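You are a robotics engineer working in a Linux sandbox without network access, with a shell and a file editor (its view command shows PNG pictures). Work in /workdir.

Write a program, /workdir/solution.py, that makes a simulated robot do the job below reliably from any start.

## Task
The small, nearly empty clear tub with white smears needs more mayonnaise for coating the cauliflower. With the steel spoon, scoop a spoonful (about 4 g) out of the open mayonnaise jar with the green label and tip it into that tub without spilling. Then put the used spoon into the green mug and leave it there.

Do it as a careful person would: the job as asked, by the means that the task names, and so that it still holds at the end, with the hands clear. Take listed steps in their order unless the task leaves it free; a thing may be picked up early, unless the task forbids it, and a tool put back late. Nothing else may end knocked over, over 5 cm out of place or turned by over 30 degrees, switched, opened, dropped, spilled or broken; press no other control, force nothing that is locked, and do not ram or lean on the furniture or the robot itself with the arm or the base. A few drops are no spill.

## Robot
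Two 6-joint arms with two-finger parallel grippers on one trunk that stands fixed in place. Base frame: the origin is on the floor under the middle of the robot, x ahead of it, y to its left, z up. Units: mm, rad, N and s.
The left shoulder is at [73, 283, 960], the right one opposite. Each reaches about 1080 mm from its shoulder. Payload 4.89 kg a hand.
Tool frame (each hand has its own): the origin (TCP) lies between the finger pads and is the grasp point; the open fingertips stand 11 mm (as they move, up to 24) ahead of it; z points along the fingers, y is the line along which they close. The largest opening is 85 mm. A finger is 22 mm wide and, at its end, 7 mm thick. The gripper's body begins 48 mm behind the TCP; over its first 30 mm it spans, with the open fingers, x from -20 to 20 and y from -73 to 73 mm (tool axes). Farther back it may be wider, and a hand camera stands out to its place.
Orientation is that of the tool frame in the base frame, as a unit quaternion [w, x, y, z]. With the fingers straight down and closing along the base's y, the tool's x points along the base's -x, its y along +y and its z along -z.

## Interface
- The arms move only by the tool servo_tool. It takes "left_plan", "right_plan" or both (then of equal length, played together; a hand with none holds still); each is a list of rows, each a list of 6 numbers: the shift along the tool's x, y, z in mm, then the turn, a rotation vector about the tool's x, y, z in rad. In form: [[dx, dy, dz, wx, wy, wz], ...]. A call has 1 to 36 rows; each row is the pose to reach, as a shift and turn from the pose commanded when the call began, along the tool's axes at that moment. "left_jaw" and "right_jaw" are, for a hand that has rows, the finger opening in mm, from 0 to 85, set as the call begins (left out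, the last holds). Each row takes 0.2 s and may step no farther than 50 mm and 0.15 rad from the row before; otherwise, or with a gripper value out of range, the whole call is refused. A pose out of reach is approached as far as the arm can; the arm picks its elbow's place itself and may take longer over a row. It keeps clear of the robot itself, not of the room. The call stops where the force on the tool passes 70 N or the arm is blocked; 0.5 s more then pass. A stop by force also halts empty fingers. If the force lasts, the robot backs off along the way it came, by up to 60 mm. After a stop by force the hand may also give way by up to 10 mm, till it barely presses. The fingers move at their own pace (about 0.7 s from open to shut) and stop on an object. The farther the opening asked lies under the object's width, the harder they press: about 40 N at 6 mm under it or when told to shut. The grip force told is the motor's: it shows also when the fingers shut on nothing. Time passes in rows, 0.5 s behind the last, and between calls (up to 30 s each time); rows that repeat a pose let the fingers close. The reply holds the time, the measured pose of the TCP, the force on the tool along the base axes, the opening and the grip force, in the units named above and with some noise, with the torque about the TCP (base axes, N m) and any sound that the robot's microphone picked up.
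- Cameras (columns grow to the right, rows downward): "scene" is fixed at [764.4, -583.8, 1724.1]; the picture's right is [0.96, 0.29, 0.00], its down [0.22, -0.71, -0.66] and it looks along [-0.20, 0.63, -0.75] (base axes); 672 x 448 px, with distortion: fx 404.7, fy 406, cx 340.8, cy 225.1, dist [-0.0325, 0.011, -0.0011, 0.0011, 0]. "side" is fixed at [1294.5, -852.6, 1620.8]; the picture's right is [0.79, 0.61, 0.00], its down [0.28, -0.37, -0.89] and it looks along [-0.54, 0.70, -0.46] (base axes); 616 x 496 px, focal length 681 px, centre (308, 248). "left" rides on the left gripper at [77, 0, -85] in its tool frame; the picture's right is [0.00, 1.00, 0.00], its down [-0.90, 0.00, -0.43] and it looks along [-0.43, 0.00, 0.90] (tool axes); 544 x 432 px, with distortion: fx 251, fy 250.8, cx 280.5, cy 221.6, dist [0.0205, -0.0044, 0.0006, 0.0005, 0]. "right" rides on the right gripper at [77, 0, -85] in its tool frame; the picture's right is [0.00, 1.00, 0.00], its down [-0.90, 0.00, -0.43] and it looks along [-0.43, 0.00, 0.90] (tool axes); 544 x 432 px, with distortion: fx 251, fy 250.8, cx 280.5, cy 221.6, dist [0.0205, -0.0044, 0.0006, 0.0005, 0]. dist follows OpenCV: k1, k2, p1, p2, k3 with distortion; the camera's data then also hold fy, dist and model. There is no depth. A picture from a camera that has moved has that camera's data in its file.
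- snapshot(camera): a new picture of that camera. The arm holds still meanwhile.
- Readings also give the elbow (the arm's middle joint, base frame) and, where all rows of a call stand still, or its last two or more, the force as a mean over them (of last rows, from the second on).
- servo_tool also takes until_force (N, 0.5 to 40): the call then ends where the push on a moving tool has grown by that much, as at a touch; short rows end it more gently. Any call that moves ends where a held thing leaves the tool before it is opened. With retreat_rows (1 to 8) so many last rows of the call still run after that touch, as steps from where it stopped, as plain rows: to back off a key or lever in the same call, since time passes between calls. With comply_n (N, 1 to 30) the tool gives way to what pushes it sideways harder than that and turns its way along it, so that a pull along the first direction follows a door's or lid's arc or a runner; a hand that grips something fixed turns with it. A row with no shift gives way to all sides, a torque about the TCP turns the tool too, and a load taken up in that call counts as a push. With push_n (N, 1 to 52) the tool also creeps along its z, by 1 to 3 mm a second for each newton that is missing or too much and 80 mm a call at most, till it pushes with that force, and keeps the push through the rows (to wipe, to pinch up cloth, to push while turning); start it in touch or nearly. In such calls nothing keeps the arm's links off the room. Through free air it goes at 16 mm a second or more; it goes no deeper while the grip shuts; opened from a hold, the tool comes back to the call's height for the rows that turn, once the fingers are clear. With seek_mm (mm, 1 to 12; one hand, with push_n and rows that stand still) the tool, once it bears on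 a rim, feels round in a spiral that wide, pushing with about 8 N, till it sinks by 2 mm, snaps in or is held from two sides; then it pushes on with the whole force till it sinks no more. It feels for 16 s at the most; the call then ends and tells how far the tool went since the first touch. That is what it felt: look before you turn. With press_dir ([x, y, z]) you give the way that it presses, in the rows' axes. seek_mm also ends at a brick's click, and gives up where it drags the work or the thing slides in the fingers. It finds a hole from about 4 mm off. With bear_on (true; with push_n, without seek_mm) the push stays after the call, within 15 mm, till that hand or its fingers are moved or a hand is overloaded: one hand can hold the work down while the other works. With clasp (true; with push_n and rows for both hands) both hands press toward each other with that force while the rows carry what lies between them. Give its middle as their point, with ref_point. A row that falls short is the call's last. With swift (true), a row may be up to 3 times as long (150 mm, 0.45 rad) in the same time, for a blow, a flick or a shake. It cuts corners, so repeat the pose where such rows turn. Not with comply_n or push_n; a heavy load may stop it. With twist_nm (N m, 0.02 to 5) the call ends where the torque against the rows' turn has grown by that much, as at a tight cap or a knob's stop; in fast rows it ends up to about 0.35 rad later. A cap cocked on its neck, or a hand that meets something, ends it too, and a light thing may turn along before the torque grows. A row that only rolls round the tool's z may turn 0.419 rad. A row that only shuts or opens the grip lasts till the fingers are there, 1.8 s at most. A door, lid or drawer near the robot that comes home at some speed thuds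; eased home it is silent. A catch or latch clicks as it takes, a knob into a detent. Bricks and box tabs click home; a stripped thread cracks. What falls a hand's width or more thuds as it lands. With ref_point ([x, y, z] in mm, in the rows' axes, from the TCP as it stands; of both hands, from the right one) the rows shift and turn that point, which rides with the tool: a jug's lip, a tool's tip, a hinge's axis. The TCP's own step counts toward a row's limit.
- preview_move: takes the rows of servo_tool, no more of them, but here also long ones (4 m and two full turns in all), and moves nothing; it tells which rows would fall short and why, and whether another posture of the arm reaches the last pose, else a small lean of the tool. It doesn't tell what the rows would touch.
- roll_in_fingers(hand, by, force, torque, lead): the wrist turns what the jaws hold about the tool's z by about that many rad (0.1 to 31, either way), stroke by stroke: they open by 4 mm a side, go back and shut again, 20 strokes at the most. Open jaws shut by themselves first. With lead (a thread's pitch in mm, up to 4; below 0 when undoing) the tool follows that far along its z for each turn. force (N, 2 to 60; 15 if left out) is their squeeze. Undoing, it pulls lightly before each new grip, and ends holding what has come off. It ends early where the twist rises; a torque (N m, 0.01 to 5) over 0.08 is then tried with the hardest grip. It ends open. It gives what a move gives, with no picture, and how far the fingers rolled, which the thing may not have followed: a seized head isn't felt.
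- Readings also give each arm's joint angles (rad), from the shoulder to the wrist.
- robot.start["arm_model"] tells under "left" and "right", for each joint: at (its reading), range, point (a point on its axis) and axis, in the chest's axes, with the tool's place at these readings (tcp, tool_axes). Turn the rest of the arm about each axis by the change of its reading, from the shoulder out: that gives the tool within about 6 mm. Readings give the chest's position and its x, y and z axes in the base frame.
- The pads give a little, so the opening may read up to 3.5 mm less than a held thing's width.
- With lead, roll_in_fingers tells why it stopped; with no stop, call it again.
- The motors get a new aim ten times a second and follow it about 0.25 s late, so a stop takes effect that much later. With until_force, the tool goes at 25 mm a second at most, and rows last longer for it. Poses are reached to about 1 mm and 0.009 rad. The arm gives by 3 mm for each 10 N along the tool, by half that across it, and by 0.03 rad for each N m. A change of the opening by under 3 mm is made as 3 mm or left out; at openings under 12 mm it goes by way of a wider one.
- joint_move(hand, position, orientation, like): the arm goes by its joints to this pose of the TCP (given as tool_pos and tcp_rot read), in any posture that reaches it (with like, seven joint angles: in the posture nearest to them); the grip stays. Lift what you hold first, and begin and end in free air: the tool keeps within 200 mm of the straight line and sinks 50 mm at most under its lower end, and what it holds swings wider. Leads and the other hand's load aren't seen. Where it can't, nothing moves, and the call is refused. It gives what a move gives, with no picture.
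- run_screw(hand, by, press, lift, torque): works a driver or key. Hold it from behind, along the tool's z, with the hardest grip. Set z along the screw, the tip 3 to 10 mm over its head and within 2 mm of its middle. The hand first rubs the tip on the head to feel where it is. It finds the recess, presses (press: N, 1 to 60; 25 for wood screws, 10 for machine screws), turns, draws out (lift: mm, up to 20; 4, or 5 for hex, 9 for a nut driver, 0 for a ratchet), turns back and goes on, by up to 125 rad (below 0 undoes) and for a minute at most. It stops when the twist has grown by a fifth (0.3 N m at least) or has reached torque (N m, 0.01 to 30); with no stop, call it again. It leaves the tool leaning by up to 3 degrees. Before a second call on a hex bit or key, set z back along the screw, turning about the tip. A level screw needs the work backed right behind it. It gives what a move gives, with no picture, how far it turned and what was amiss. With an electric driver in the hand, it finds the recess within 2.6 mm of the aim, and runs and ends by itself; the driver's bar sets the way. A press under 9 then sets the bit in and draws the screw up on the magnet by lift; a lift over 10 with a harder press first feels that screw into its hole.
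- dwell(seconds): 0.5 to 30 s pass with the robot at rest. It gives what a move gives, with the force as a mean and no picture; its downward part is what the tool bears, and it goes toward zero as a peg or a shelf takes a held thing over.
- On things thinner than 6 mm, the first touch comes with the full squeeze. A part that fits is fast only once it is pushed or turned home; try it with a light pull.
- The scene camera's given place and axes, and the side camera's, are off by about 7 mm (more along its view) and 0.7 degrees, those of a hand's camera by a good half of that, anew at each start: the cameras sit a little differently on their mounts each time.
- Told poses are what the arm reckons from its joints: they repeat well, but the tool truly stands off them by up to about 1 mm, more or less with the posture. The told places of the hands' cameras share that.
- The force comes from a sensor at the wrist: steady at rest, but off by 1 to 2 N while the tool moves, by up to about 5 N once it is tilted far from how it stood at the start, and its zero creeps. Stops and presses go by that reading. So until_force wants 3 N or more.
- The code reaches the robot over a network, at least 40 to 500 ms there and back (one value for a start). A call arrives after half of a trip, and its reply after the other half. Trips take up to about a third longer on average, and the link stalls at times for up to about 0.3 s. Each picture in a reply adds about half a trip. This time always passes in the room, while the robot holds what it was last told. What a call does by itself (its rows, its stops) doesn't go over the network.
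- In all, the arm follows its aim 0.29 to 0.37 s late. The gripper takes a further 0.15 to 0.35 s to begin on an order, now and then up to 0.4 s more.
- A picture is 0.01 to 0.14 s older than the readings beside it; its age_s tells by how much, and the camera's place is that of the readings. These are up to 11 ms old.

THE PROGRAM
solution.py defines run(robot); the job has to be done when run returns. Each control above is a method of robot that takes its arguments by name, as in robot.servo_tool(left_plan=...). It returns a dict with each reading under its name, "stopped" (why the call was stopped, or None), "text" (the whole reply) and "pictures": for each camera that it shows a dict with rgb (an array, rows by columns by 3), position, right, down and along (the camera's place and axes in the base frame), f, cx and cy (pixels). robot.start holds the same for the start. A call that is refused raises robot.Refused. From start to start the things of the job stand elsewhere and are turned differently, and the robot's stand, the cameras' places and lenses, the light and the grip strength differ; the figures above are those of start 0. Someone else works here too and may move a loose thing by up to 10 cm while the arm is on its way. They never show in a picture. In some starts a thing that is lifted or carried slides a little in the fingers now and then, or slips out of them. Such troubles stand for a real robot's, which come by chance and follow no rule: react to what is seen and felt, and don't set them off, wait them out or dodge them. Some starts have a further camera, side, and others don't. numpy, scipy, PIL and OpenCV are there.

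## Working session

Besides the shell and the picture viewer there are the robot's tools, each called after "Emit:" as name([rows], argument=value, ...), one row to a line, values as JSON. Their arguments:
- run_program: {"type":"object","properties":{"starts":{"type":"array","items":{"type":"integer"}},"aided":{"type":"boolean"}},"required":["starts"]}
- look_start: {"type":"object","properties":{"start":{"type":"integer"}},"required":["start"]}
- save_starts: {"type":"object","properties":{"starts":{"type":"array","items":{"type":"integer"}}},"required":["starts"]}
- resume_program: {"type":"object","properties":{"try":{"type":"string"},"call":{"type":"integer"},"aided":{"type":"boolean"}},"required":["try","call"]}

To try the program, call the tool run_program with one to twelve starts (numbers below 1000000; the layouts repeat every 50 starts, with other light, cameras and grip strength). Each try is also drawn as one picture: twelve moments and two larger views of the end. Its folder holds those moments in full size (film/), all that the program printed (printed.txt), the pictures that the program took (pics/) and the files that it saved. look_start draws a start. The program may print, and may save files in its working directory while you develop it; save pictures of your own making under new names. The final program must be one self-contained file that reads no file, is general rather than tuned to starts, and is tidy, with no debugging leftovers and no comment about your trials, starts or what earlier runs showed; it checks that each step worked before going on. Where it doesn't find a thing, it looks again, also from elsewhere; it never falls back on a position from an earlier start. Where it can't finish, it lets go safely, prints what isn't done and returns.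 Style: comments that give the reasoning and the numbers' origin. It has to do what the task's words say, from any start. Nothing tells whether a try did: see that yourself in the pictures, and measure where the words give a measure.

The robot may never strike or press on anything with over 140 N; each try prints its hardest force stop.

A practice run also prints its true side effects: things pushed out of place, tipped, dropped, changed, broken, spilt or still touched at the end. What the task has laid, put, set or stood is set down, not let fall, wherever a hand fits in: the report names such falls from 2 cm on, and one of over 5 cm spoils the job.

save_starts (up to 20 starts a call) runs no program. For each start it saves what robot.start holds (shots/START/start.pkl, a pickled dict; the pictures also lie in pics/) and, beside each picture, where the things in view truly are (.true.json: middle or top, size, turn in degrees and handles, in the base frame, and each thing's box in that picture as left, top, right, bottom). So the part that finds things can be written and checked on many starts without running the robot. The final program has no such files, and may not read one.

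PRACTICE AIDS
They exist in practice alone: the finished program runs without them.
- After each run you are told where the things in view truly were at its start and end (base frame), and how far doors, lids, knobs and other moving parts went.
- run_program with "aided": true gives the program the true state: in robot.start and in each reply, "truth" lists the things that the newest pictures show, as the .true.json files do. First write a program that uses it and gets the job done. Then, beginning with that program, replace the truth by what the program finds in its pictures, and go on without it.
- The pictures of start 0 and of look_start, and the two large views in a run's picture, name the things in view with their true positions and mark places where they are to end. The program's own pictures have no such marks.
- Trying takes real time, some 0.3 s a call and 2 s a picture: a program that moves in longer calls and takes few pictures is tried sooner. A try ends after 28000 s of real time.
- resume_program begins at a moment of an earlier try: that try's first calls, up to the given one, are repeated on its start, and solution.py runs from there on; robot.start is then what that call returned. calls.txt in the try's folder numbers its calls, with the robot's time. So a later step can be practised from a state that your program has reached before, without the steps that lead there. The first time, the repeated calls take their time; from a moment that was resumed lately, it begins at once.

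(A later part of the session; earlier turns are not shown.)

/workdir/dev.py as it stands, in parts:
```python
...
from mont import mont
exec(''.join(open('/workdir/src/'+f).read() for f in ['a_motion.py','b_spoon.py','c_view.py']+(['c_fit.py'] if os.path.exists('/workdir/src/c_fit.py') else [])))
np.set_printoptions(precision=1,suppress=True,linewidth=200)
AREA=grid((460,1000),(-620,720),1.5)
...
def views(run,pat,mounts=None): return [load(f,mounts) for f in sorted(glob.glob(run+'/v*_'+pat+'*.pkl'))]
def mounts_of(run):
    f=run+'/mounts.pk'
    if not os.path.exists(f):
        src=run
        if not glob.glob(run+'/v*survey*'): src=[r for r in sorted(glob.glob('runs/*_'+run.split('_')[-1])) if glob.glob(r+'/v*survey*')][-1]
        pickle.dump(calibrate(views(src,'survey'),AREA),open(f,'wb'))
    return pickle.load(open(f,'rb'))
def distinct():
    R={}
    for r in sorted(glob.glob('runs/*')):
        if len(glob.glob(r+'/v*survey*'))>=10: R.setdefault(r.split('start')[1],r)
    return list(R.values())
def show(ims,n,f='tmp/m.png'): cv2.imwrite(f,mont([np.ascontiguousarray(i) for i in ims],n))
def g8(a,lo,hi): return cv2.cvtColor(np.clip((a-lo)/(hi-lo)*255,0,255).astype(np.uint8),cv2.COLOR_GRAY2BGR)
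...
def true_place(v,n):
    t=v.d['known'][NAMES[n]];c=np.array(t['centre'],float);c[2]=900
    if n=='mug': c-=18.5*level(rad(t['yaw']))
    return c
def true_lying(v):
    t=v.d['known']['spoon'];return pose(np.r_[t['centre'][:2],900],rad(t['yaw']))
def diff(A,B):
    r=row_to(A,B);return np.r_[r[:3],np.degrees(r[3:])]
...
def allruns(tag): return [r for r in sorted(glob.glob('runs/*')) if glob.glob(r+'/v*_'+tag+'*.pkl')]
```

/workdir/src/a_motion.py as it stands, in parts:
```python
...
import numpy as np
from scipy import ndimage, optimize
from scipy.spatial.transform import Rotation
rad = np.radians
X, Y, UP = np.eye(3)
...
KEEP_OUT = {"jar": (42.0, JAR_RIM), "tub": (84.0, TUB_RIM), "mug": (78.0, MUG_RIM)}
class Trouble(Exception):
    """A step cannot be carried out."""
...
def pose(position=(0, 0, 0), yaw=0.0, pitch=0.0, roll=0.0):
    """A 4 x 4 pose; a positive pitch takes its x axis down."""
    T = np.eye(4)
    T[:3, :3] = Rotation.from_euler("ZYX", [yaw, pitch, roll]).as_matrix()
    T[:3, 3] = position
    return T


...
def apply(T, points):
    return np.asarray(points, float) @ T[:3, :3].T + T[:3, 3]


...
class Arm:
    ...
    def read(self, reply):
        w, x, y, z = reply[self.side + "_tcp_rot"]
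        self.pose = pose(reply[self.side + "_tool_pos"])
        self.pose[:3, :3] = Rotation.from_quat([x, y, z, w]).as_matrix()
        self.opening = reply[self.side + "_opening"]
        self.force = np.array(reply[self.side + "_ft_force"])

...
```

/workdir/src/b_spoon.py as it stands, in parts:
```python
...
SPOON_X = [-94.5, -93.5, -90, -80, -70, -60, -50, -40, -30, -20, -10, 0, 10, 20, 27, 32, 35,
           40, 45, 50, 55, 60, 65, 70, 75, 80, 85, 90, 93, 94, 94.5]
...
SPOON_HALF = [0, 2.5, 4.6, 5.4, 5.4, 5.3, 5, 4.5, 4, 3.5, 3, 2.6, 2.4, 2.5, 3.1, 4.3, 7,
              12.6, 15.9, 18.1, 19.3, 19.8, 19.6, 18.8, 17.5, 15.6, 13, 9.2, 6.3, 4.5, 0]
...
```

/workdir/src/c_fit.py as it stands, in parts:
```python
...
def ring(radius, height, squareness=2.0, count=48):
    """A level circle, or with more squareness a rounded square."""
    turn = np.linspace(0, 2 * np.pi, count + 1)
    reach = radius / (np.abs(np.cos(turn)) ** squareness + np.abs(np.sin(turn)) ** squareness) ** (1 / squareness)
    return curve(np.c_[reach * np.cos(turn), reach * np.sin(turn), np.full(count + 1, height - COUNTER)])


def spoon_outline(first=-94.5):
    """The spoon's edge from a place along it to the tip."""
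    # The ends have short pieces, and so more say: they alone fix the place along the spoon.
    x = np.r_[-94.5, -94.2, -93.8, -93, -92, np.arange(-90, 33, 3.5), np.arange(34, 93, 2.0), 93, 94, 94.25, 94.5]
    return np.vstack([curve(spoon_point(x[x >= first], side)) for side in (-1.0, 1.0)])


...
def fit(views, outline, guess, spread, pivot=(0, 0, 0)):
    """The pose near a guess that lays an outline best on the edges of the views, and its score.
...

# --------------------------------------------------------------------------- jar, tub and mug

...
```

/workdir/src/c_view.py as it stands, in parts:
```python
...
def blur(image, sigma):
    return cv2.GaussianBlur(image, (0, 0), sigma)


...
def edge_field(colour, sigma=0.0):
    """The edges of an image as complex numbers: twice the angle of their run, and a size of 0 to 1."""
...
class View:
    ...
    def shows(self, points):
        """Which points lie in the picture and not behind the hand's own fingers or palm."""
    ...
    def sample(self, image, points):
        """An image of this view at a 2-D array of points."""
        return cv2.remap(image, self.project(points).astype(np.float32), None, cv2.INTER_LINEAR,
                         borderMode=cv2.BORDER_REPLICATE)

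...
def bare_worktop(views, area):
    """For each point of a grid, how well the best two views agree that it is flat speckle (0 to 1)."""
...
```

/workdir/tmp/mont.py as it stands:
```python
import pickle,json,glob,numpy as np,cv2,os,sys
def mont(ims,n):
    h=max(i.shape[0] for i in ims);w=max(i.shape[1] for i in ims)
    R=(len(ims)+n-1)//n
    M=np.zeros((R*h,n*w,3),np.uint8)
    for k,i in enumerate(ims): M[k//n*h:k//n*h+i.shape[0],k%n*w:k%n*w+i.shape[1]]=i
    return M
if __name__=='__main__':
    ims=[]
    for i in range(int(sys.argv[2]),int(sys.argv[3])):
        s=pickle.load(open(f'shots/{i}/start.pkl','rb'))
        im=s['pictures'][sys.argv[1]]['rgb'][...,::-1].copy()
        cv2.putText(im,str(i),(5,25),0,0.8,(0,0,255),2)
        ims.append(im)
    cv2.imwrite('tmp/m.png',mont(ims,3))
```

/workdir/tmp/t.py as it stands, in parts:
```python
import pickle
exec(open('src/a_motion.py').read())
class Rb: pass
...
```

View /workdir/tmp/m2.png

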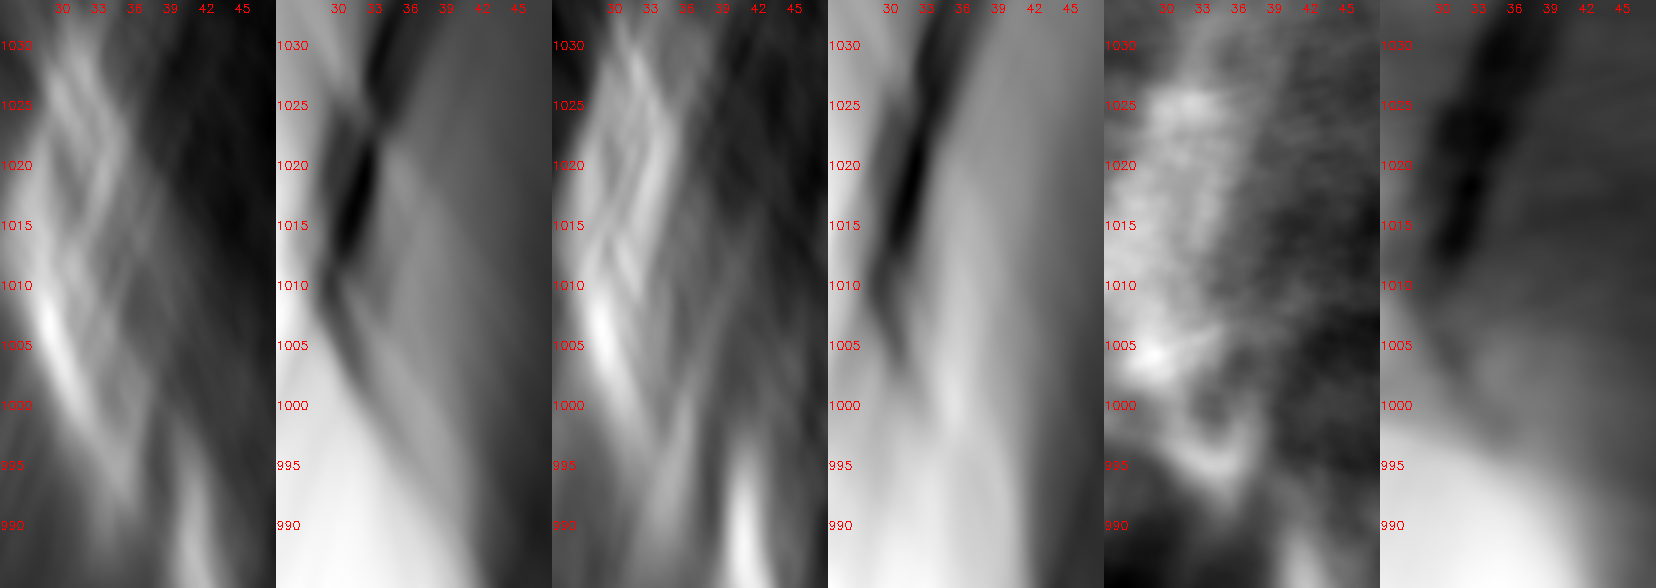

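View /workdir/tmp/m.png

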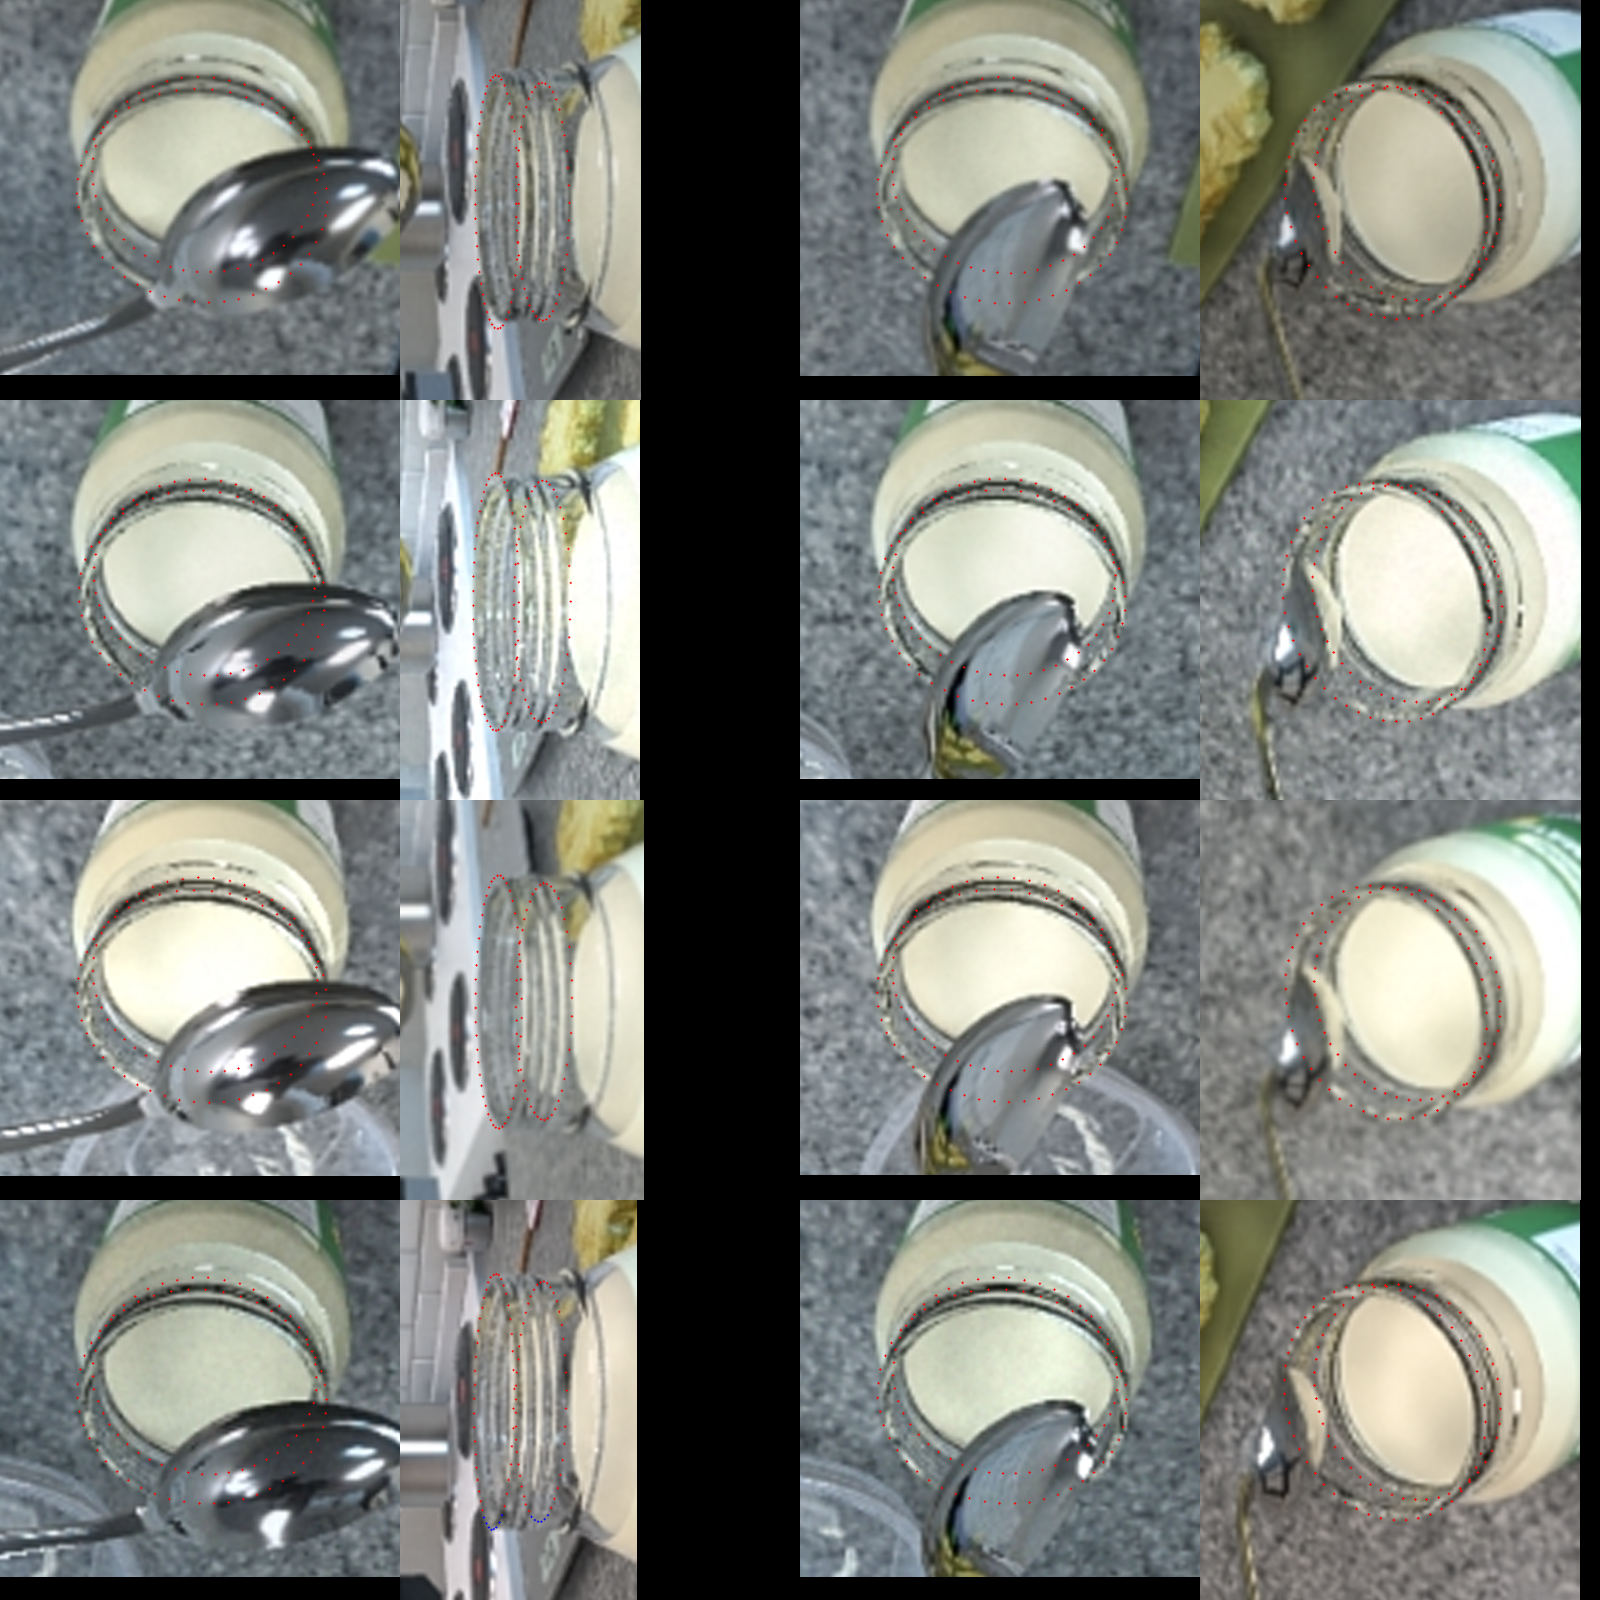

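```bash
cd /workdir; cat > t8.py <<'E'
from dev import *
C={'a':[(28.8,1006.5)],'b':[(28.8,1006.5),(41,990)],'c':[(28.8,1006.5),(41,990),(33.7,1020),(29.8,1024.5)],'d':[(28.8,1006.5),(41,990),(33,1015),(31,1025)]}
E={k:[] for k in C}
for r in allruns('jar'):
    if not glob.glob(r+'/v*survey*'): continue
    M=mounts_of(r);V=views(r,'survey',M);J=views(r,'jar_right',M)[1:2];c=true_place(V[-1],'jar')
    for k,cs in C.items():
        O=np.vstack([ring(*q) for q in cs])
        F,s=fit(V,O,pose(c+(2,2,0)),(3,3,0,0,0,0));F2,s2=fit(J,O,pose(c+(2,2,0)),(3,3,0,0,0,0));_,s3=fit(J,O,pose(c+(20,10,0)),(3,3,0,0,0,0))
        E[k].append(np.r_[(F[:3,3]-c)[:2],s,(F2[:3,3]-c)[:2],s2,s3])
np.set_printoptions(precision=2)
for k in C: e=np.array(E[k]);print(k,len(e),'mean',e.mean(0),'sd',e.std(0),'\n min',e.min(0),'max',e.max(0))
E
python3 t8.py
```

```text
a 15 mean [ 0.65  0.61  0.57 -0.23 -0.19  0.61  0.32] sd [1.34 1.23 0.11 0.72 1.3  0.03 0.04] 
 min [-1.74 -0.58  0.34 -1.43 -2.23  0.58  0.23] max [3.82 4.27 0.67 0.86 2.31 0.66 0.41]
b 15 mean [-0.11 -0.07  0.52 -0.63 -1.75  0.52  0.27] sd [0.62 0.47 0.05 0.84 0.91 0.03 0.03] 
 min [-1.26 -1.02  0.39 -2.02 -3.21  0.46  0.22] max [ 0.9   1.01  0.57  0.91 -0.05  0.56  0.33]
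c 15 mean [ 0.01 -0.05  0.48 -0.59 -1.43  0.47  0.19] sd [0.54 0.46 0.05 0.75 0.8  0.02 0.05] 
 min [-1.18 -0.62  0.36 -1.98 -2.52  0.42  0.09] max [ 0.89  1.09  0.52  0.7  -0.09  0.51  0.31]
d 15 mean [ 0.09 -0.05  0.47 -0.28 -0.78  0.45  0.21] sd [0.58 0.43 0.04 0.81 1.02 0.02 0.05] 
 min [-1.21 -0.59  0.37 -1.44 -2.88  0.42  0.17] max [1.02 0.98 0.51 1.34 0.44 0.48 0.32]
```

```bash
cd /workdir; python3 - <<'E'
s=open('src/c_fit.py').read()
s=s[:s.index("# --------------------------------------------------------------------------- jar, tub and mug")]
s+='''def search(views, outline, area, turns, count, bonus=None):
    """The likeliest poses of an outline that stands anywhere on a grid of the worktop.

    Each view is laid on a level plane at the height of the outline's parts, where sliding the
    outline about is a correlation. bonus is a map and the points of the thing where it counts.
    """
    step = area[1, 0, 0] - area[0, 0, 0]
    half = int(115 / step)
    heights = np.round(outline[:, 0, 2] / 6)
    layers = []
    for height in np.unique(heights):
        pieces = outline[heights == height]
        plane = area + pieces[:, 0, 2].mean() * UP
        shown = [view.shows(plane)[..., None] for view in views]
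        edges = sum(edge_field(view.sample(view.colour, plane)) * mask for view, mask in zip(views, shown))
        layers.append((pieces, blur(np.float32(edges / (sum(shown) + 0.5)), 1)))

    def slid(image, points, weights):
        kernel = np.zeros((2 * half + 1, 2 * half + 1), np.float32)
        np.add.at(kernel, tuple(np.round(points[:, :2] / step).astype(int).T + half), weights)
        return cv2.filter2D(image, -1, kernel, borderType=cv2.BORDER_CONSTANT)
    best, best_turn = np.full(area.shape[:2], -np.inf), np.zeros(area.shape[:2])
    for turn in turns:
        score = slid(bonus[0], apply(pose(yaw=turn), bonus[1]), 1 / len(bonus[1])) if bonus else 0
        for pieces, edges in layers:
            pieces = apply(pose(yaw=turn), pieces)
            down, across = (pieces[:, 1] - pieces[:, 0])[:, :2].T
            score += (slid(edges[..., 0], pieces[:, 0], across ** 2 - down ** 2)
                      + slid(edges[..., 1], pieces[:, 0], 2 * across * down)) / len(outline)
        best_turn[score > best] = turn
        best = np.maximum(best, score)
    poses = []
    for _ in range(count):
        at = np.unravel_index(best.argmax(), best.shape)
        poses.append(pose(area[at], best_turn[at]))
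        best[np.linalg.norm(area - area[at], axis=2) < 25] = -np.inf
    return poses


# --------------------------------------------------------------------------- jar, tub and mug

# The circles that show from above: on the jar the shoulder, the cream disc in the neck and two
# lines of the lip; both edges of the tub's flange; both edges of the mug's white rim.
RIMS = {"jar": np.vstack([ring(41.0, 990), ring(28.8, 1006.5), ring(33.0, 1015), ring(31.0, 1025)]),
        "tub": np.vstack([ring(75.2, 938, 2.8), ring(67.0, 938, 2.8)]),
        "mug": np.vstack([ring(39.0, 994), ring(36.0, 994)])}
SPOON_OUTLINE = spoon_outline()
SPOON_SURROUND = np.array([[x, side * (np.interp(x, SPOON_X, SPOON_HALF) + 9), 0]
                           for x in range(-95, 96, 5) for side in (-1, 1)])


def free_strip(bare, area):
    """From where to where in x the worktop is mostly bare: its front edge and the clutter behind."""
    share = ndimage.median_filter((bare[:, np.abs(area[0, :, 1] - 50) < 450] > 0.6).mean(axis=1), 21)
    runs, count = ndimage.label(share > 0.5)
    if not count:
        raise Trouble("the worktop is not in view")
    rows = np.flatnonzero(runs == np.bincount(runs)[1:].argmax() + 1)
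    return area[rows[0], 0, 0], area[rows[-1], 0, 0]
'''
open('src/c_fit.py','w').write(s)
E
cat > t6.py <<'E'
from dev import *
for r in distinct():
    M=mounts_of(r);V=views(r,'survey',M);t=time.time();B=bare_worktop(V,AREA);e,b=free_strip(B,AREA);print(r[5:],e,b,'%.1fs'%(time.time()-t))
    rows=(AREA[:,0,0]>e-10)&(AREA[:,0,0]<b+10)
    A=AREA[rows];t=time.time();T0=true_lying(V[-1])
    P=search(V,SPOON_OUTLINE,A,rad(np.arange(0,360,4)),4,(0.3*B[rows],SPOON_SURROUND));t=time.time()-t
    o=[]
    for T in P:
        F,s=fit(V,SPOON_OUTLINE,T,(3,3,0,0,0,2));o.append('%s %.2f'%(diff(T0,F)[[0,1,5]].round(),s))
    print('   %.1fs'%t,' | '.join(o))
E
python3 t6.py
```

```text
013_start1 578.5 913.0 0.8s
   11.8s [-178. -611.   78.] 0.39 | [ 3. -0.  1.] 0.40 | [-206. -664. -132.] 0.42 | [-186. -636. -127.] 0.38
013_start2 607.0 953.5 1.0s
   14.5s [ 347.  366. -145.] 0.45 | [374. 377.   6.] 0.41 | [404. 386.   4.] 0.47 | [ 0.  0. -0.] 0.40
013_start3 578.5 914.5 1.0s
   13.5s [-177.  572.  -72.] 0.40 | [-191.  628.   99.] 0.38 | [-182.  602.   83.] 0.38 | [-169.  382.  -74.] 0.39
013_start4 529.0 935.5 0.9s
   15.3s [451. 383.  29.] 0.34 | [ 413.  354. -141.] 0.38 | [-1. -0.  0.] 0.42 | [ 517.  398. -151.] 0.37
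013_start5 578.5 913.0 0.9s
   12.1s [-145.  473.  -75.] 0.40 | [0. 1. 0.] 0.41 | [-157.  523.   96.] 0.39 | [-150.  505.   90.] 0.40
013_start6 578.5 923.5 0.9s
   12.2s [-351.  661.  111.] 0.40 | [-326.  613.  -60.] 0.42 | [-338.  641.  104.] 0.38 | [-279.  426.  -63.] 0.40
013_start7 578.5 905.5 0.8s
   11.1s [ 1. -1. -0.] 0.44 | [-563. -171.    7.] 0.40 | [-590. -172.  163.] 0.38 | [-376. -197.    5.] 0.41
013_start8 578.5 911.5 1.1s
   12.5s [-520.  258.  -33.] 0.40 | [-563.  289.  138.] 0.37 | [-543.  276.  132.] 0.38 | [ 0. -0. -0.] 0.43
016_start10 578.5 929.5 0.6s
   12.7s [699. 158.  -1.] 0.44 | [669. 150. -21.] 0.42 | [ 1.  0. -0.] 0.41 | [ 649.  153. -172.] 0.42
016_start11 580.0 919.0 1.1s
   13.4s [-638.  132.  165.] 0.38 | [-579.  120.   -8.] 0.39 | [-689.  167.  -17.] 0.40 | [-604.  127.  154.] 0.35
016_start9 604.0 961.0 0.5s
   10.7s [ 0. -1.  0.] 0.46 | [-357. -196.   13.] 0.44 | [-383. -196.  164.] 0.42 | [-409. -194.  163.] 0.44
```

```bash
cd /workdir; cat > t6.py <<'E'
from dev import *
INS=np.array([[x,a*np.interp(x,SPOON_X,SPOON_HALF),0] for x in range(-40,90,4) for a in ((0,) if x<35 else (-.6,0,.6))])
SUR=np.array([[x,side*(np.interp(x,SPOON_X,SPOON_HALF)+11),0] for x in range(-95,96,5) for side in (-1,1)]+[[105,y,0] for y in (-8,0,8)])
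def slid(image,points,step=1.5):
    half=int(115/step);kernel=np.zeros((2*half+1,2*half+1),np.float32)
    np.add.at(kernel,tuple(np.round(points[:,:2]/step).astype(int).T+half),1/len(points))
    return cv2.filter2D(image,-1,kernel,borderType=cv2.BORDER_CONSTANT)
for r in distinct():
    M=mounts_of(r);V=views(r,'survey',M);t=time.time();B=bare_worktop(V,AREA);e,b=free_strip(B,AREA)
    T0=true_lying(V[-1]);turns=rad(np.arange(0,360,5));t=time.time()
    B=np.minimum(B,.8)
    S=np.array([slid(B,apply(pose(yaw=a),SUR))-slid(B,apply(pose(yaw=a),INS)) for a in turns]);best=S.max(0);bt=turns[S.argmax(0)];t=time.time()-t
    best[(AREA[...,0]<e-10)|(AREA[...,0]>b)]=-1
    for n in RIMS: best[np.linalg.norm(AREA-true_place(V[-1],n),axis=2)<KEEP_OUT[n][0]]=-1
    o=[]
    for k in range(4):
        at=np.unravel_index(best.argmax(),best.shape);T=pose(AREA[at],bt[at]);sc=best[at];best[np.linalg.norm(AREA-AREA[at],axis=2)<40]=-1
        F,s=fit(V,SPOON_OUTLINE,T,(5,4,0,0,0,4));o.append('%s b%.2f e%.2f'%(diff(T0,F)[[0,1,5]].round(),sc,s))
    print(r[5:],'   %.1fs'%t,' | '.join(o))
E
python3 t6.py
```

```text
013_start1    1.9s [ -387. -1000.  -122.] b0.41 e0.46 | [-324. -873.  -49.] b0.40 e0.07 | [-288. -944.  -39.] b0.40 e0.17 | [117. -68. -22.] b0.39 e0.12
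013_start2    1.9s [655. 160.  11.] b0.44 e0.19 | [693. 419.  45.] b0.41 e0.16 | [-428.   13.  122.] b0.41 e0.13 | [587. 482.  12.] b0.40 e0.10
013_start3    2.0s [ 162. -115.  -86.] b0.42 e0.21 | [-194.  973.   86.] b0.41 e0.45 | [-172.  -43. -162.] b0.41 e0.08 | [-120. -220. -166.] b0.39 e0.17
013_start4    2.0s [646. 516.  82.] b0.43 e0.07 | [-182.  155.  135.] b0.41 e0.10 | [ 806.  214. -126.] b0.39 e0.07 | [-205.  191.  115.] b0.39 e0.22
013_start5    2.1s [ 156. -228.  -88.] b0.47 e0.23 | [-173.  706. -105.] b0.45 e0.11 | [ 47. 753.  -2.] b0.41 e0.02 | [-173.  571.  106.] b0.40 e0.31
013_start6    2.2s [-193.   16. -139.] b0.41 e0.12 | [ 1. -0. -0.] b0.41 e0.40 | [-428.  755.  128.] b0.40 e0.17 | [-409.  986.  126.] b0.40 e0.18
013_start7    2.1s [-885. -137. -126.] b0.41 e-0.02 | [-912. -168.  -81.] b0.41 e0.21 | [-1002.  -107.   168.] b0.40 e0.46 | [ 1. -1. -0.] b0.39 e0.44
013_start8    2.2s [190. -77. -47.] b0.43 e0.18 | [  28. -338.  -44.] b0.40 e0.30 | [-748.  444.  160.] b0.40 e0.07 | [-693.  408. -169.] b0.38 e0.03
016_start10    2.1s [768. 177.  13.] b0.43 e0.34 | [-89. -62. 175.] b0.41 e0.21 | [ 11. 239. 168.] b0.41 e0.21 | [872. 147. 159.] b0.41 e0.15
016_start11    1.9s [-915.  217.  -97.] b0.42 e0.19 | [ -27. -161.  -96.] b0.41 e0.13 | [155. 131. -22.] b0.41 e0.22 | [-904.  253.  -94.] b0.40 e0.15
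016_start9    1.9s [-730. -121. -163.] b0.43 e0.13 | [ 411. -161.   -3.] b0.41 e0.11 | [ 291. -230.   -5.] b0.41 e0.15 | [343.  85.  -2.] b0.39 e0.23
```

```bash
cd /workdir; python3 - <<'E'
s=open('t6.py').read()
a=s.index('INS=');b=s.index('def slid')
s=s[:a]+'''xs=np.arange(-90,90,3.);H=np.interp(xs,SPOON_X,SPOON_HALF)
INS=np.array([[x,a*h,0] for x,h in zip(xs,H) for a in (-.5,.5)])
SUR=np.array([[x,a*(h+11),0] for x,h in zip(xs,H) for a in (-1,1)])
'''+s[b:]
open('t6.py','w').write(s)
E
python3 t6.py
```

```text
013_start1    2.3s [-328. -244.   67.] b0.41 e0.14 | [-356. -304. -120.] b0.39 e0.12 | [-310. -213.   66.] b0.37 e0.12 | [-571. -712.   59.] b0.36 e0.11
013_start2    2.2s [576. 479.  12.] b0.33 e0.11 | [-328.  130. -164.] b0.29 e0.20 | [-301.  138. -164.] b0.29 e0.25 | [-289. -188.   13.] b0.28 e0.10
013_start3    2.0s [132. 393. -89.] b0.35 e0.11 | [140. 138.  92.] b0.35 e0.12 | [135. 434.  97.] b0.35 e0.09 | [ 162. -126.  -81.] b0.34 e0.17
013_start4    1.8s [786. 200.  27.] b0.33 e0.11 | [126. 322. -71.] b0.27 e0.09 | [ 571.  442. -158.] b0.26 e0.20 | [  55. -134.   16.] b0.24 e0.14
013_start5    1.9s [149. 553. -89.] b0.35 e0.12 | [149. 271.  89.] b0.35 e0.09 | [150.  54. -88.] b0.35 e0.14 | [149. 182. -88.] b0.34 e0.10
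013_start6    2.3s [-81. 873. -81.] b0.41 e0.11 | [  5. 539. 106.] b0.40 e0.10 | [ 38. 407. -75.] b0.39 e0.09 | [ 22. 473. -76.] b0.39 e0.09
013_start7    2.3s [-292.   95.   -5.] b0.38 e0.12 | [-784.  158.   -8.] b0.36 e0.05 | [-610.  141.  -13.] b0.36 e0.11 | [-331.  101.  170.] b0.36 e0.13
013_start8    2.4s [-49. 178. 130.] b0.37 e0.13 | [-380.  551.  -49.] b0.37 e0.10 | [  7. 116. -46.] b0.37 e0.10 | [-19. 145. -46.] b0.36 e0.13
016_start10    2.3s [ 758. -168.  168.] b0.43 e0.09 | [193. -91. 176.] b0.41 e0.12 | [ 269. -100.  176.] b0.39 e0.11 | [ 370. -118.   -0.] b0.38 e0.09
016_start11    2.0s [-539.  432.  -29.] b0.40 e0.10 | [-651.  472.  -20.] b0.39 e0.12 | [-495.  415.  -29.] b0.38 e0.12 | [-696.  500.  -30.] b0.38 e0.09
016_start9    2.1s [-682.  131. -178.] b0.32 e0.18 | [281.  95.  -5.] b0.32 e0.25 | [339.  93.  -5.] b0.31 e0.22 | [-729.  130. -179.] b0.30 e0.15
```

```bash
cd /workdir; cat > t6.py <<'E'
from dev import *
xs=np.arange(-90,93,3.);H=np.interp(xs,SPOON_X,SPOON_HALF)
INS=np.array([[x,a*h,0] for x,h in zip(xs,H) for a in ((0,) if x<33 else (-.6,0,.6))])
SUR=np.array([[x,a*(h+12),0] for x,h in zip(xs,H) for a in (-1,1)])
def slid(image,points,step=1.5):
    half=int(115/step);kernel=np.zeros((2*half+1,2*half+1),np.float32)
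    np.add.at(kernel,tuple(np.round(points[:,:2]/step).astype(int).T+half),1/len(points))
    return cv2.filter2D(image,-1,kernel,borderType=cv2.BORDER_CONSTANT)
def disc(mm): n=int(mm/1.5)|1;return cv2.getStructuringElement(cv2.MORPH_ELLIPSE,(n,n))
ims=[]
for r in distinct():
    M=mounts_of(r);V=views(r,'survey',M);B=bare_worktop(V,AREA);t=time.time()
    g=cv2.morphologyEx(np.uint8(blur(B,1.5)>0.66),cv2.MORPH_OPEN,disc(25));lab,n=ndimage.label(g);g=np.uint8(lab==np.bincount(lab.ravel())[1:].argmax()+1)
    W=ndimage.binary_fill_holes(cv2.morphologyEx(g,cv2.MORPH_CLOSE,disc(90)))
    marks=np.float32(W*np.clip(.8-B,0,.6))
    for n in RIMS: marks[np.linalg.norm(AREA-true_place(V[-1],n),axis=2)<KEEP_OUT[n][0]+10]=0
    T0=true_lying(V[-1]);turns=rad(np.arange(0,360,5))
    S=np.array([slid(marks,apply(pose(yaw=a),INS))-slid(marks,apply(pose(yaw=a),SUR)) for a in turns]);best=S.max(0);bt=turns[S.argmax(0)];t=time.time()-t
    o=[]
    for k in range(3):
        at=np.unravel_index(best.argmax(),best.shape);T=pose(AREA[at],bt[at]);sc=best[at];best[np.linalg.norm(AREA-AREA[at],axis=2)<60]=-1
        F,s=fit(V,SPOON_OUTLINE,T,(5,4,0,0,0,4));o.append('%s %s b%.2f e%.2f'%(diff(T0,T)[[0,1,5]].round(),diff(T0,F)[[0,1,5]].round(),sc,s))
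    print(r[5:],'   %.1fs'%t,' | '.join(o))
    im=g8(marks,0,.6);im[...,0]=np.maximum(im[...,0],g*120);ims.append(cv2.resize(im,None,fx=.6,fy=.6))
show(ims,3)
E
python3 t6.py
```

```text
013_start1    2.6s [  22.    8. -177.] [  14.    2. -164.] b0.16 e0.19 | [ 130.  -42. -102.] [ 122.  -33. -109.] b0.16 e0.19 | [ 138. -127.  103.] [ 140. -107.  103.] b0.14 e0.15
013_start2    2.6s [-436. -102.  -70.] [-423. -105.  -75.] b0.49 e0.08 | [475. 373.  35.] [474. 386.  28.] b0.34 e0.15 | [-385. -211.  120.] [-388. -211.  116.] b0.34 e0.03
013_start3    2.5s [ 3. -1. -2.] [ 0. -0.  0.] b0.32 e0.36 | [-188.  746.   68.] [-187.  746.   78.] b0.27 e0.31 | [-120.  843. -132.] [-125.  837. -131.] b0.27 e0.10
013_start4    2.5s [-7. -2. -1.] [-1. -0.  0.] b0.25 e0.42 | [115. -11. 174.] [123.  -4. 177.] b0.18 e0.16 | [129. 221.  24.] [119. 218.  19.] b0.14 e0.24
013_start5    2.6s [  17. -430.   -0.] [  19. -415.   -1.] b0.57 e0.05 | [  78. -430.  180.] [  77. -414.  178.] b0.43 e0.06 | [ -45. -430.   -0.] [ -47. -419.   -6.] b0.42 e0.00
013_start6    2.6s [ 2. -8.  0.] [ 1. -0. -0.] b0.35 e0.40 | [ 125.   -3. -175.] [131. -11. 176.] b0.25 e0.16 | [-169.  -40.  110.] [-157.  -43.  112.] b0.21 e0.19
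013_start7    2.7s [12. -3. -2.] [ 1. -1. -0.] b0.33 e0.44 | [132. -12. 173.] [130. -11. 175.] b0.27 e0.20 | [ 111.   45. -132.] [ 110.   40. -136.] b0.20 e0.09
013_start8    2.6s [ 207. -300.   42.] [ 199. -291.   39.] b0.54 e0.06 | [ 163. -340.   42.] [ 155. -342.   42.] b0.42 e0.01 | [ 252. -260. -138.] [ 238. -251. -141.] b0.41 e0.05
016_start10    2.6s [-270.   96.  -97.] [-260.   89. -100.] b0.55 e0.05 | [-262.  161.  -97.] [-253.  159. -102.] b0.43 e0.01 | [-277.   36.   83.] [-262.   36.   81.] b0.42 e0.05
016_start11    2.3s [ 5. -9. -3.] [ 2. -2. -0.] b0.28 e0.41 | [128. -21. 172.] [132. -17. 168.] b0.25 e0.19 | [ 117.   39. -133.] [ 112.   39. -131.] b0.17 e0.12
016_start9    2.5s [ 5. -8.  3.] [ 0. -1.  0.] b0.30 e0.46 | [ 125.   -3. -177.] [127.  -7. 178.] b0.28 e0.10 | [-103. -134.  -37.] [ -95. -133.  -29.] b0.21 e0.01
```

View /workdir/tmp/m.png

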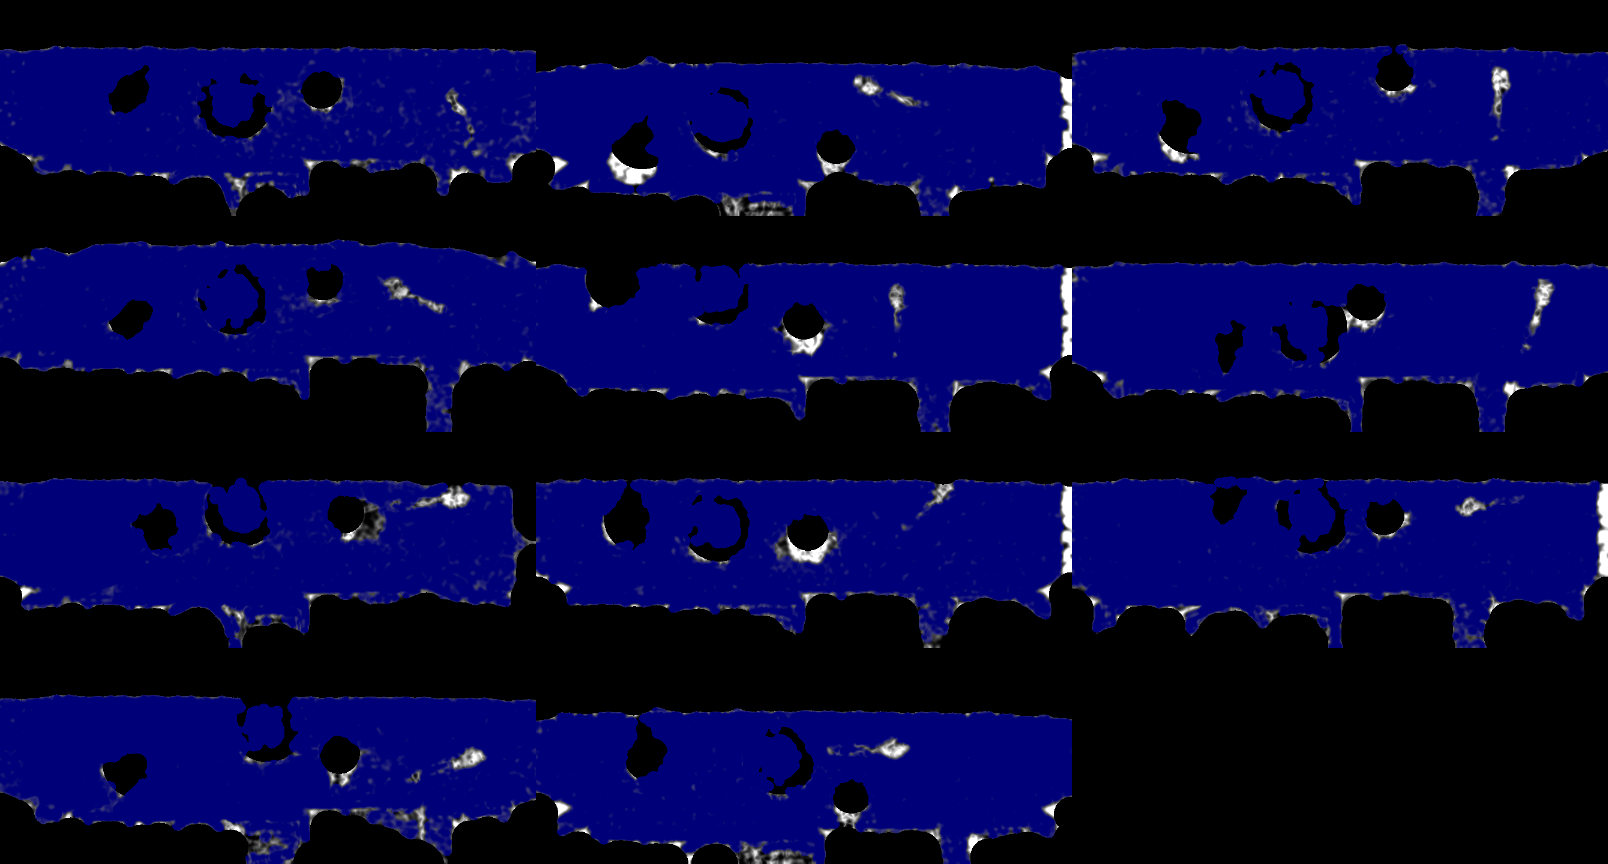

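```bash
cd /workdir; python3 - <<'E'
s=open('src/a_motion.py').read()
s=s.replace("from scipy import ndimage, optimize","from scipy import fft, ndimage, optimize")
open('src/a_motion.py','w').write(s)
s=open('src/c_fit.py').read()
a=s.index("def search(");b=s.index("# --------------------------------------------------------------------------- jar, tub and mug")
s=s[:a]+'''def search(views, outline, area, turns, count, within=1.0):
    """The likeliest poses of an outline that stands anywhere on a grid of the worktop.

    Each view is laid on a level plane at the height of the outline's parts, where sliding the
    outline about is a correlation. Edges count only within a mask, if one is given.
    """
    step = area[1, 0, 0] - area[0, 0, 0]
    size = [fft.next_fast_len(n + int(100 / step)) for n in area.shape[:2]]
    heights = np.round(outline[:, 0, 2] / 6)
    layers = []
    for height in np.unique(heights):
        pieces = outline[heights == height]
        plane = area + pieces[:, 0, 2].mean() * UP
        edges, shown = np.zeros(area.shape[:2] + (2,), np.float32), 0.5
        for view in views:
            mask = view.shows(plane)
            if mask.any():
                edges += edge_field(view.sample(view.colour, plane), 1) * mask[..., None]
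                shown += mask
        layers.append((pieces, fft.fft2(np.complex64(edges @ (1, 1j) * within / shown), size)))
    best, best_turn = np.full(area.shape[:2], -np.inf), np.zeros(area.shape[:2])
    for turn in turns:
        spectrum = 0
        for pieces, edges in layers:
            pieces = apply(pose(yaw=turn), pieces)
            kernel = np.zeros(size, np.complex64)
            np.add.at(kernel, tuple(np.round(pieces[:, 0, :2] / step).astype(int).T),
                      ((pieces[:, 1] - pieces[:, 0]) @ (1j, 1, 0)) ** 2)
            spectrum += edges * fft.fft2(kernel).conj()
        score = fft.ifft2(spectrum).real[:area.shape[0], :area.shape[1]]
        best_turn[score > best] = turn
        best = np.maximum(best, score)
    poses = []
    for _ in range(count):
        at = np.unravel_index(best.argmax(), best.shape)
        poses.append(pose(area[at], best_turn[at]))
        best[np.linalg.norm(area - area[at], axis=2) < 25] = -np.inf
    return poses


'''+s[b:]
s=s[:s.index("SPOON_SURROUND")]
open('src/c_fit.py','w').write(s)
E
cat > t6.py <<'E'
from dev import *
def disc(mm): n=int(mm/1.5)|1;return cv2.getStructuringElement(cv2.MORPH_ELLIPSE,(n,n))
ims=[]
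for r in distinct():
    M=mounts_of(r);V=views(r,'survey',M);B=bare_worktop(V,AREA);t=time.time()
    g=cv2.morphologyEx(np.uint8(blur(B,1.5)>0.66),cv2.MORPH_OPEN,disc(25));lab,n=ndimage.label(g);g=np.uint8(lab==np.bincount(lab.ravel())[1:].argmax()+1)
    W=np.uint8(ndimage.binary_fill_holes(cv2.morphologyEx(g,cv2.MORPH_CLOSE,disc(90))))
    W=cv2.erode(W,disc(30))
    T0=true_lying(V[-1])
    P=search(V,SPOON_OUTLINE,AREA,rad(np.arange(0,360,4)),4,W);t=time.time()-t
    o=[]
    for T in P:
        F,s=fit(V,SPOON_OUTLINE,T,(3,3,0,0,0,2));o.append('%s %.2f'%(diff(T0,F)[[0,1,5]].round(),s))
    print(r[5:],'   %.1fs'%t,' | '.join(o))
E
python3 t6.py
```

```text
013_start1    5.7s [ 3. -0.  1.] 0.40 | [-178. -611.   78.] 0.39 | [-186. -636. -127.] 0.38 | [-206. -664. -132.] 0.42
013_start2    5.0s [374. 377.   6.] 0.41 | [ 348.  367. -145.] 0.45 | [ 0.  0. -0.] 0.40 | [404. 386.   4.] 0.47
013_start3    6.6s [-177.  572.  -72.] 0.40 | [-182.  602.   83.] 0.38 | [-180.  632.   78.] 0.39 | [-183.  696.  -81.] 0.39
013_start4    6.3s [-1. -0.  0.] 0.42 | [412. 357.  13.] 0.41 | [ 516.  401. -147.] 0.34 | [450. 383.  29.] 0.34
013_start5    6.1s [0. 1. 0.] 0.41 | [-145.  473.  -75.] 0.40 | [-145.  527.   75.] 0.42 | [-150.  505.   90.] 0.40
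013_start6    7.4s [-351.  661.  111.] 0.40 | [-337.  641.  104.] 0.38 | [-326.  613.  -60.] 0.42 | [-309.  478.  107.] 0.36
013_start7    5.9s [ 1. -1. -0.] 0.44 | [-432. -206.  174.] 0.38 | [-590. -172.  163.] 0.38 | [-621. -163.  158.] 0.41
013_start8    6.4s [-520.  258.  -33.] 0.40 | [-543.  276.  132.] 0.38 | [-557.  299.  117.] 0.46 | [-392.  111.  -36.] 0.39
016_start10    6.0s [699. 158.  -1.] 0.44 | [ 1.  0. -0.] 0.41 | [669. 150. -21.] 0.42 | [ 649.  153. -172.] 0.42
016_start11    4.5s [ 2. -2. -0.] 0.41 | [-595.  125.  154.] 0.37 | [-634.  144.  142.] 0.40 | [-689.  167.  -17.] 0.40
016_start9    5.7s [ 0. -1.  0.] 0.46 | [-383. -196.  164.] 0.42 | [-357. -196.   13.] 0.44 | [-409. -194.  163.] 0.44
```

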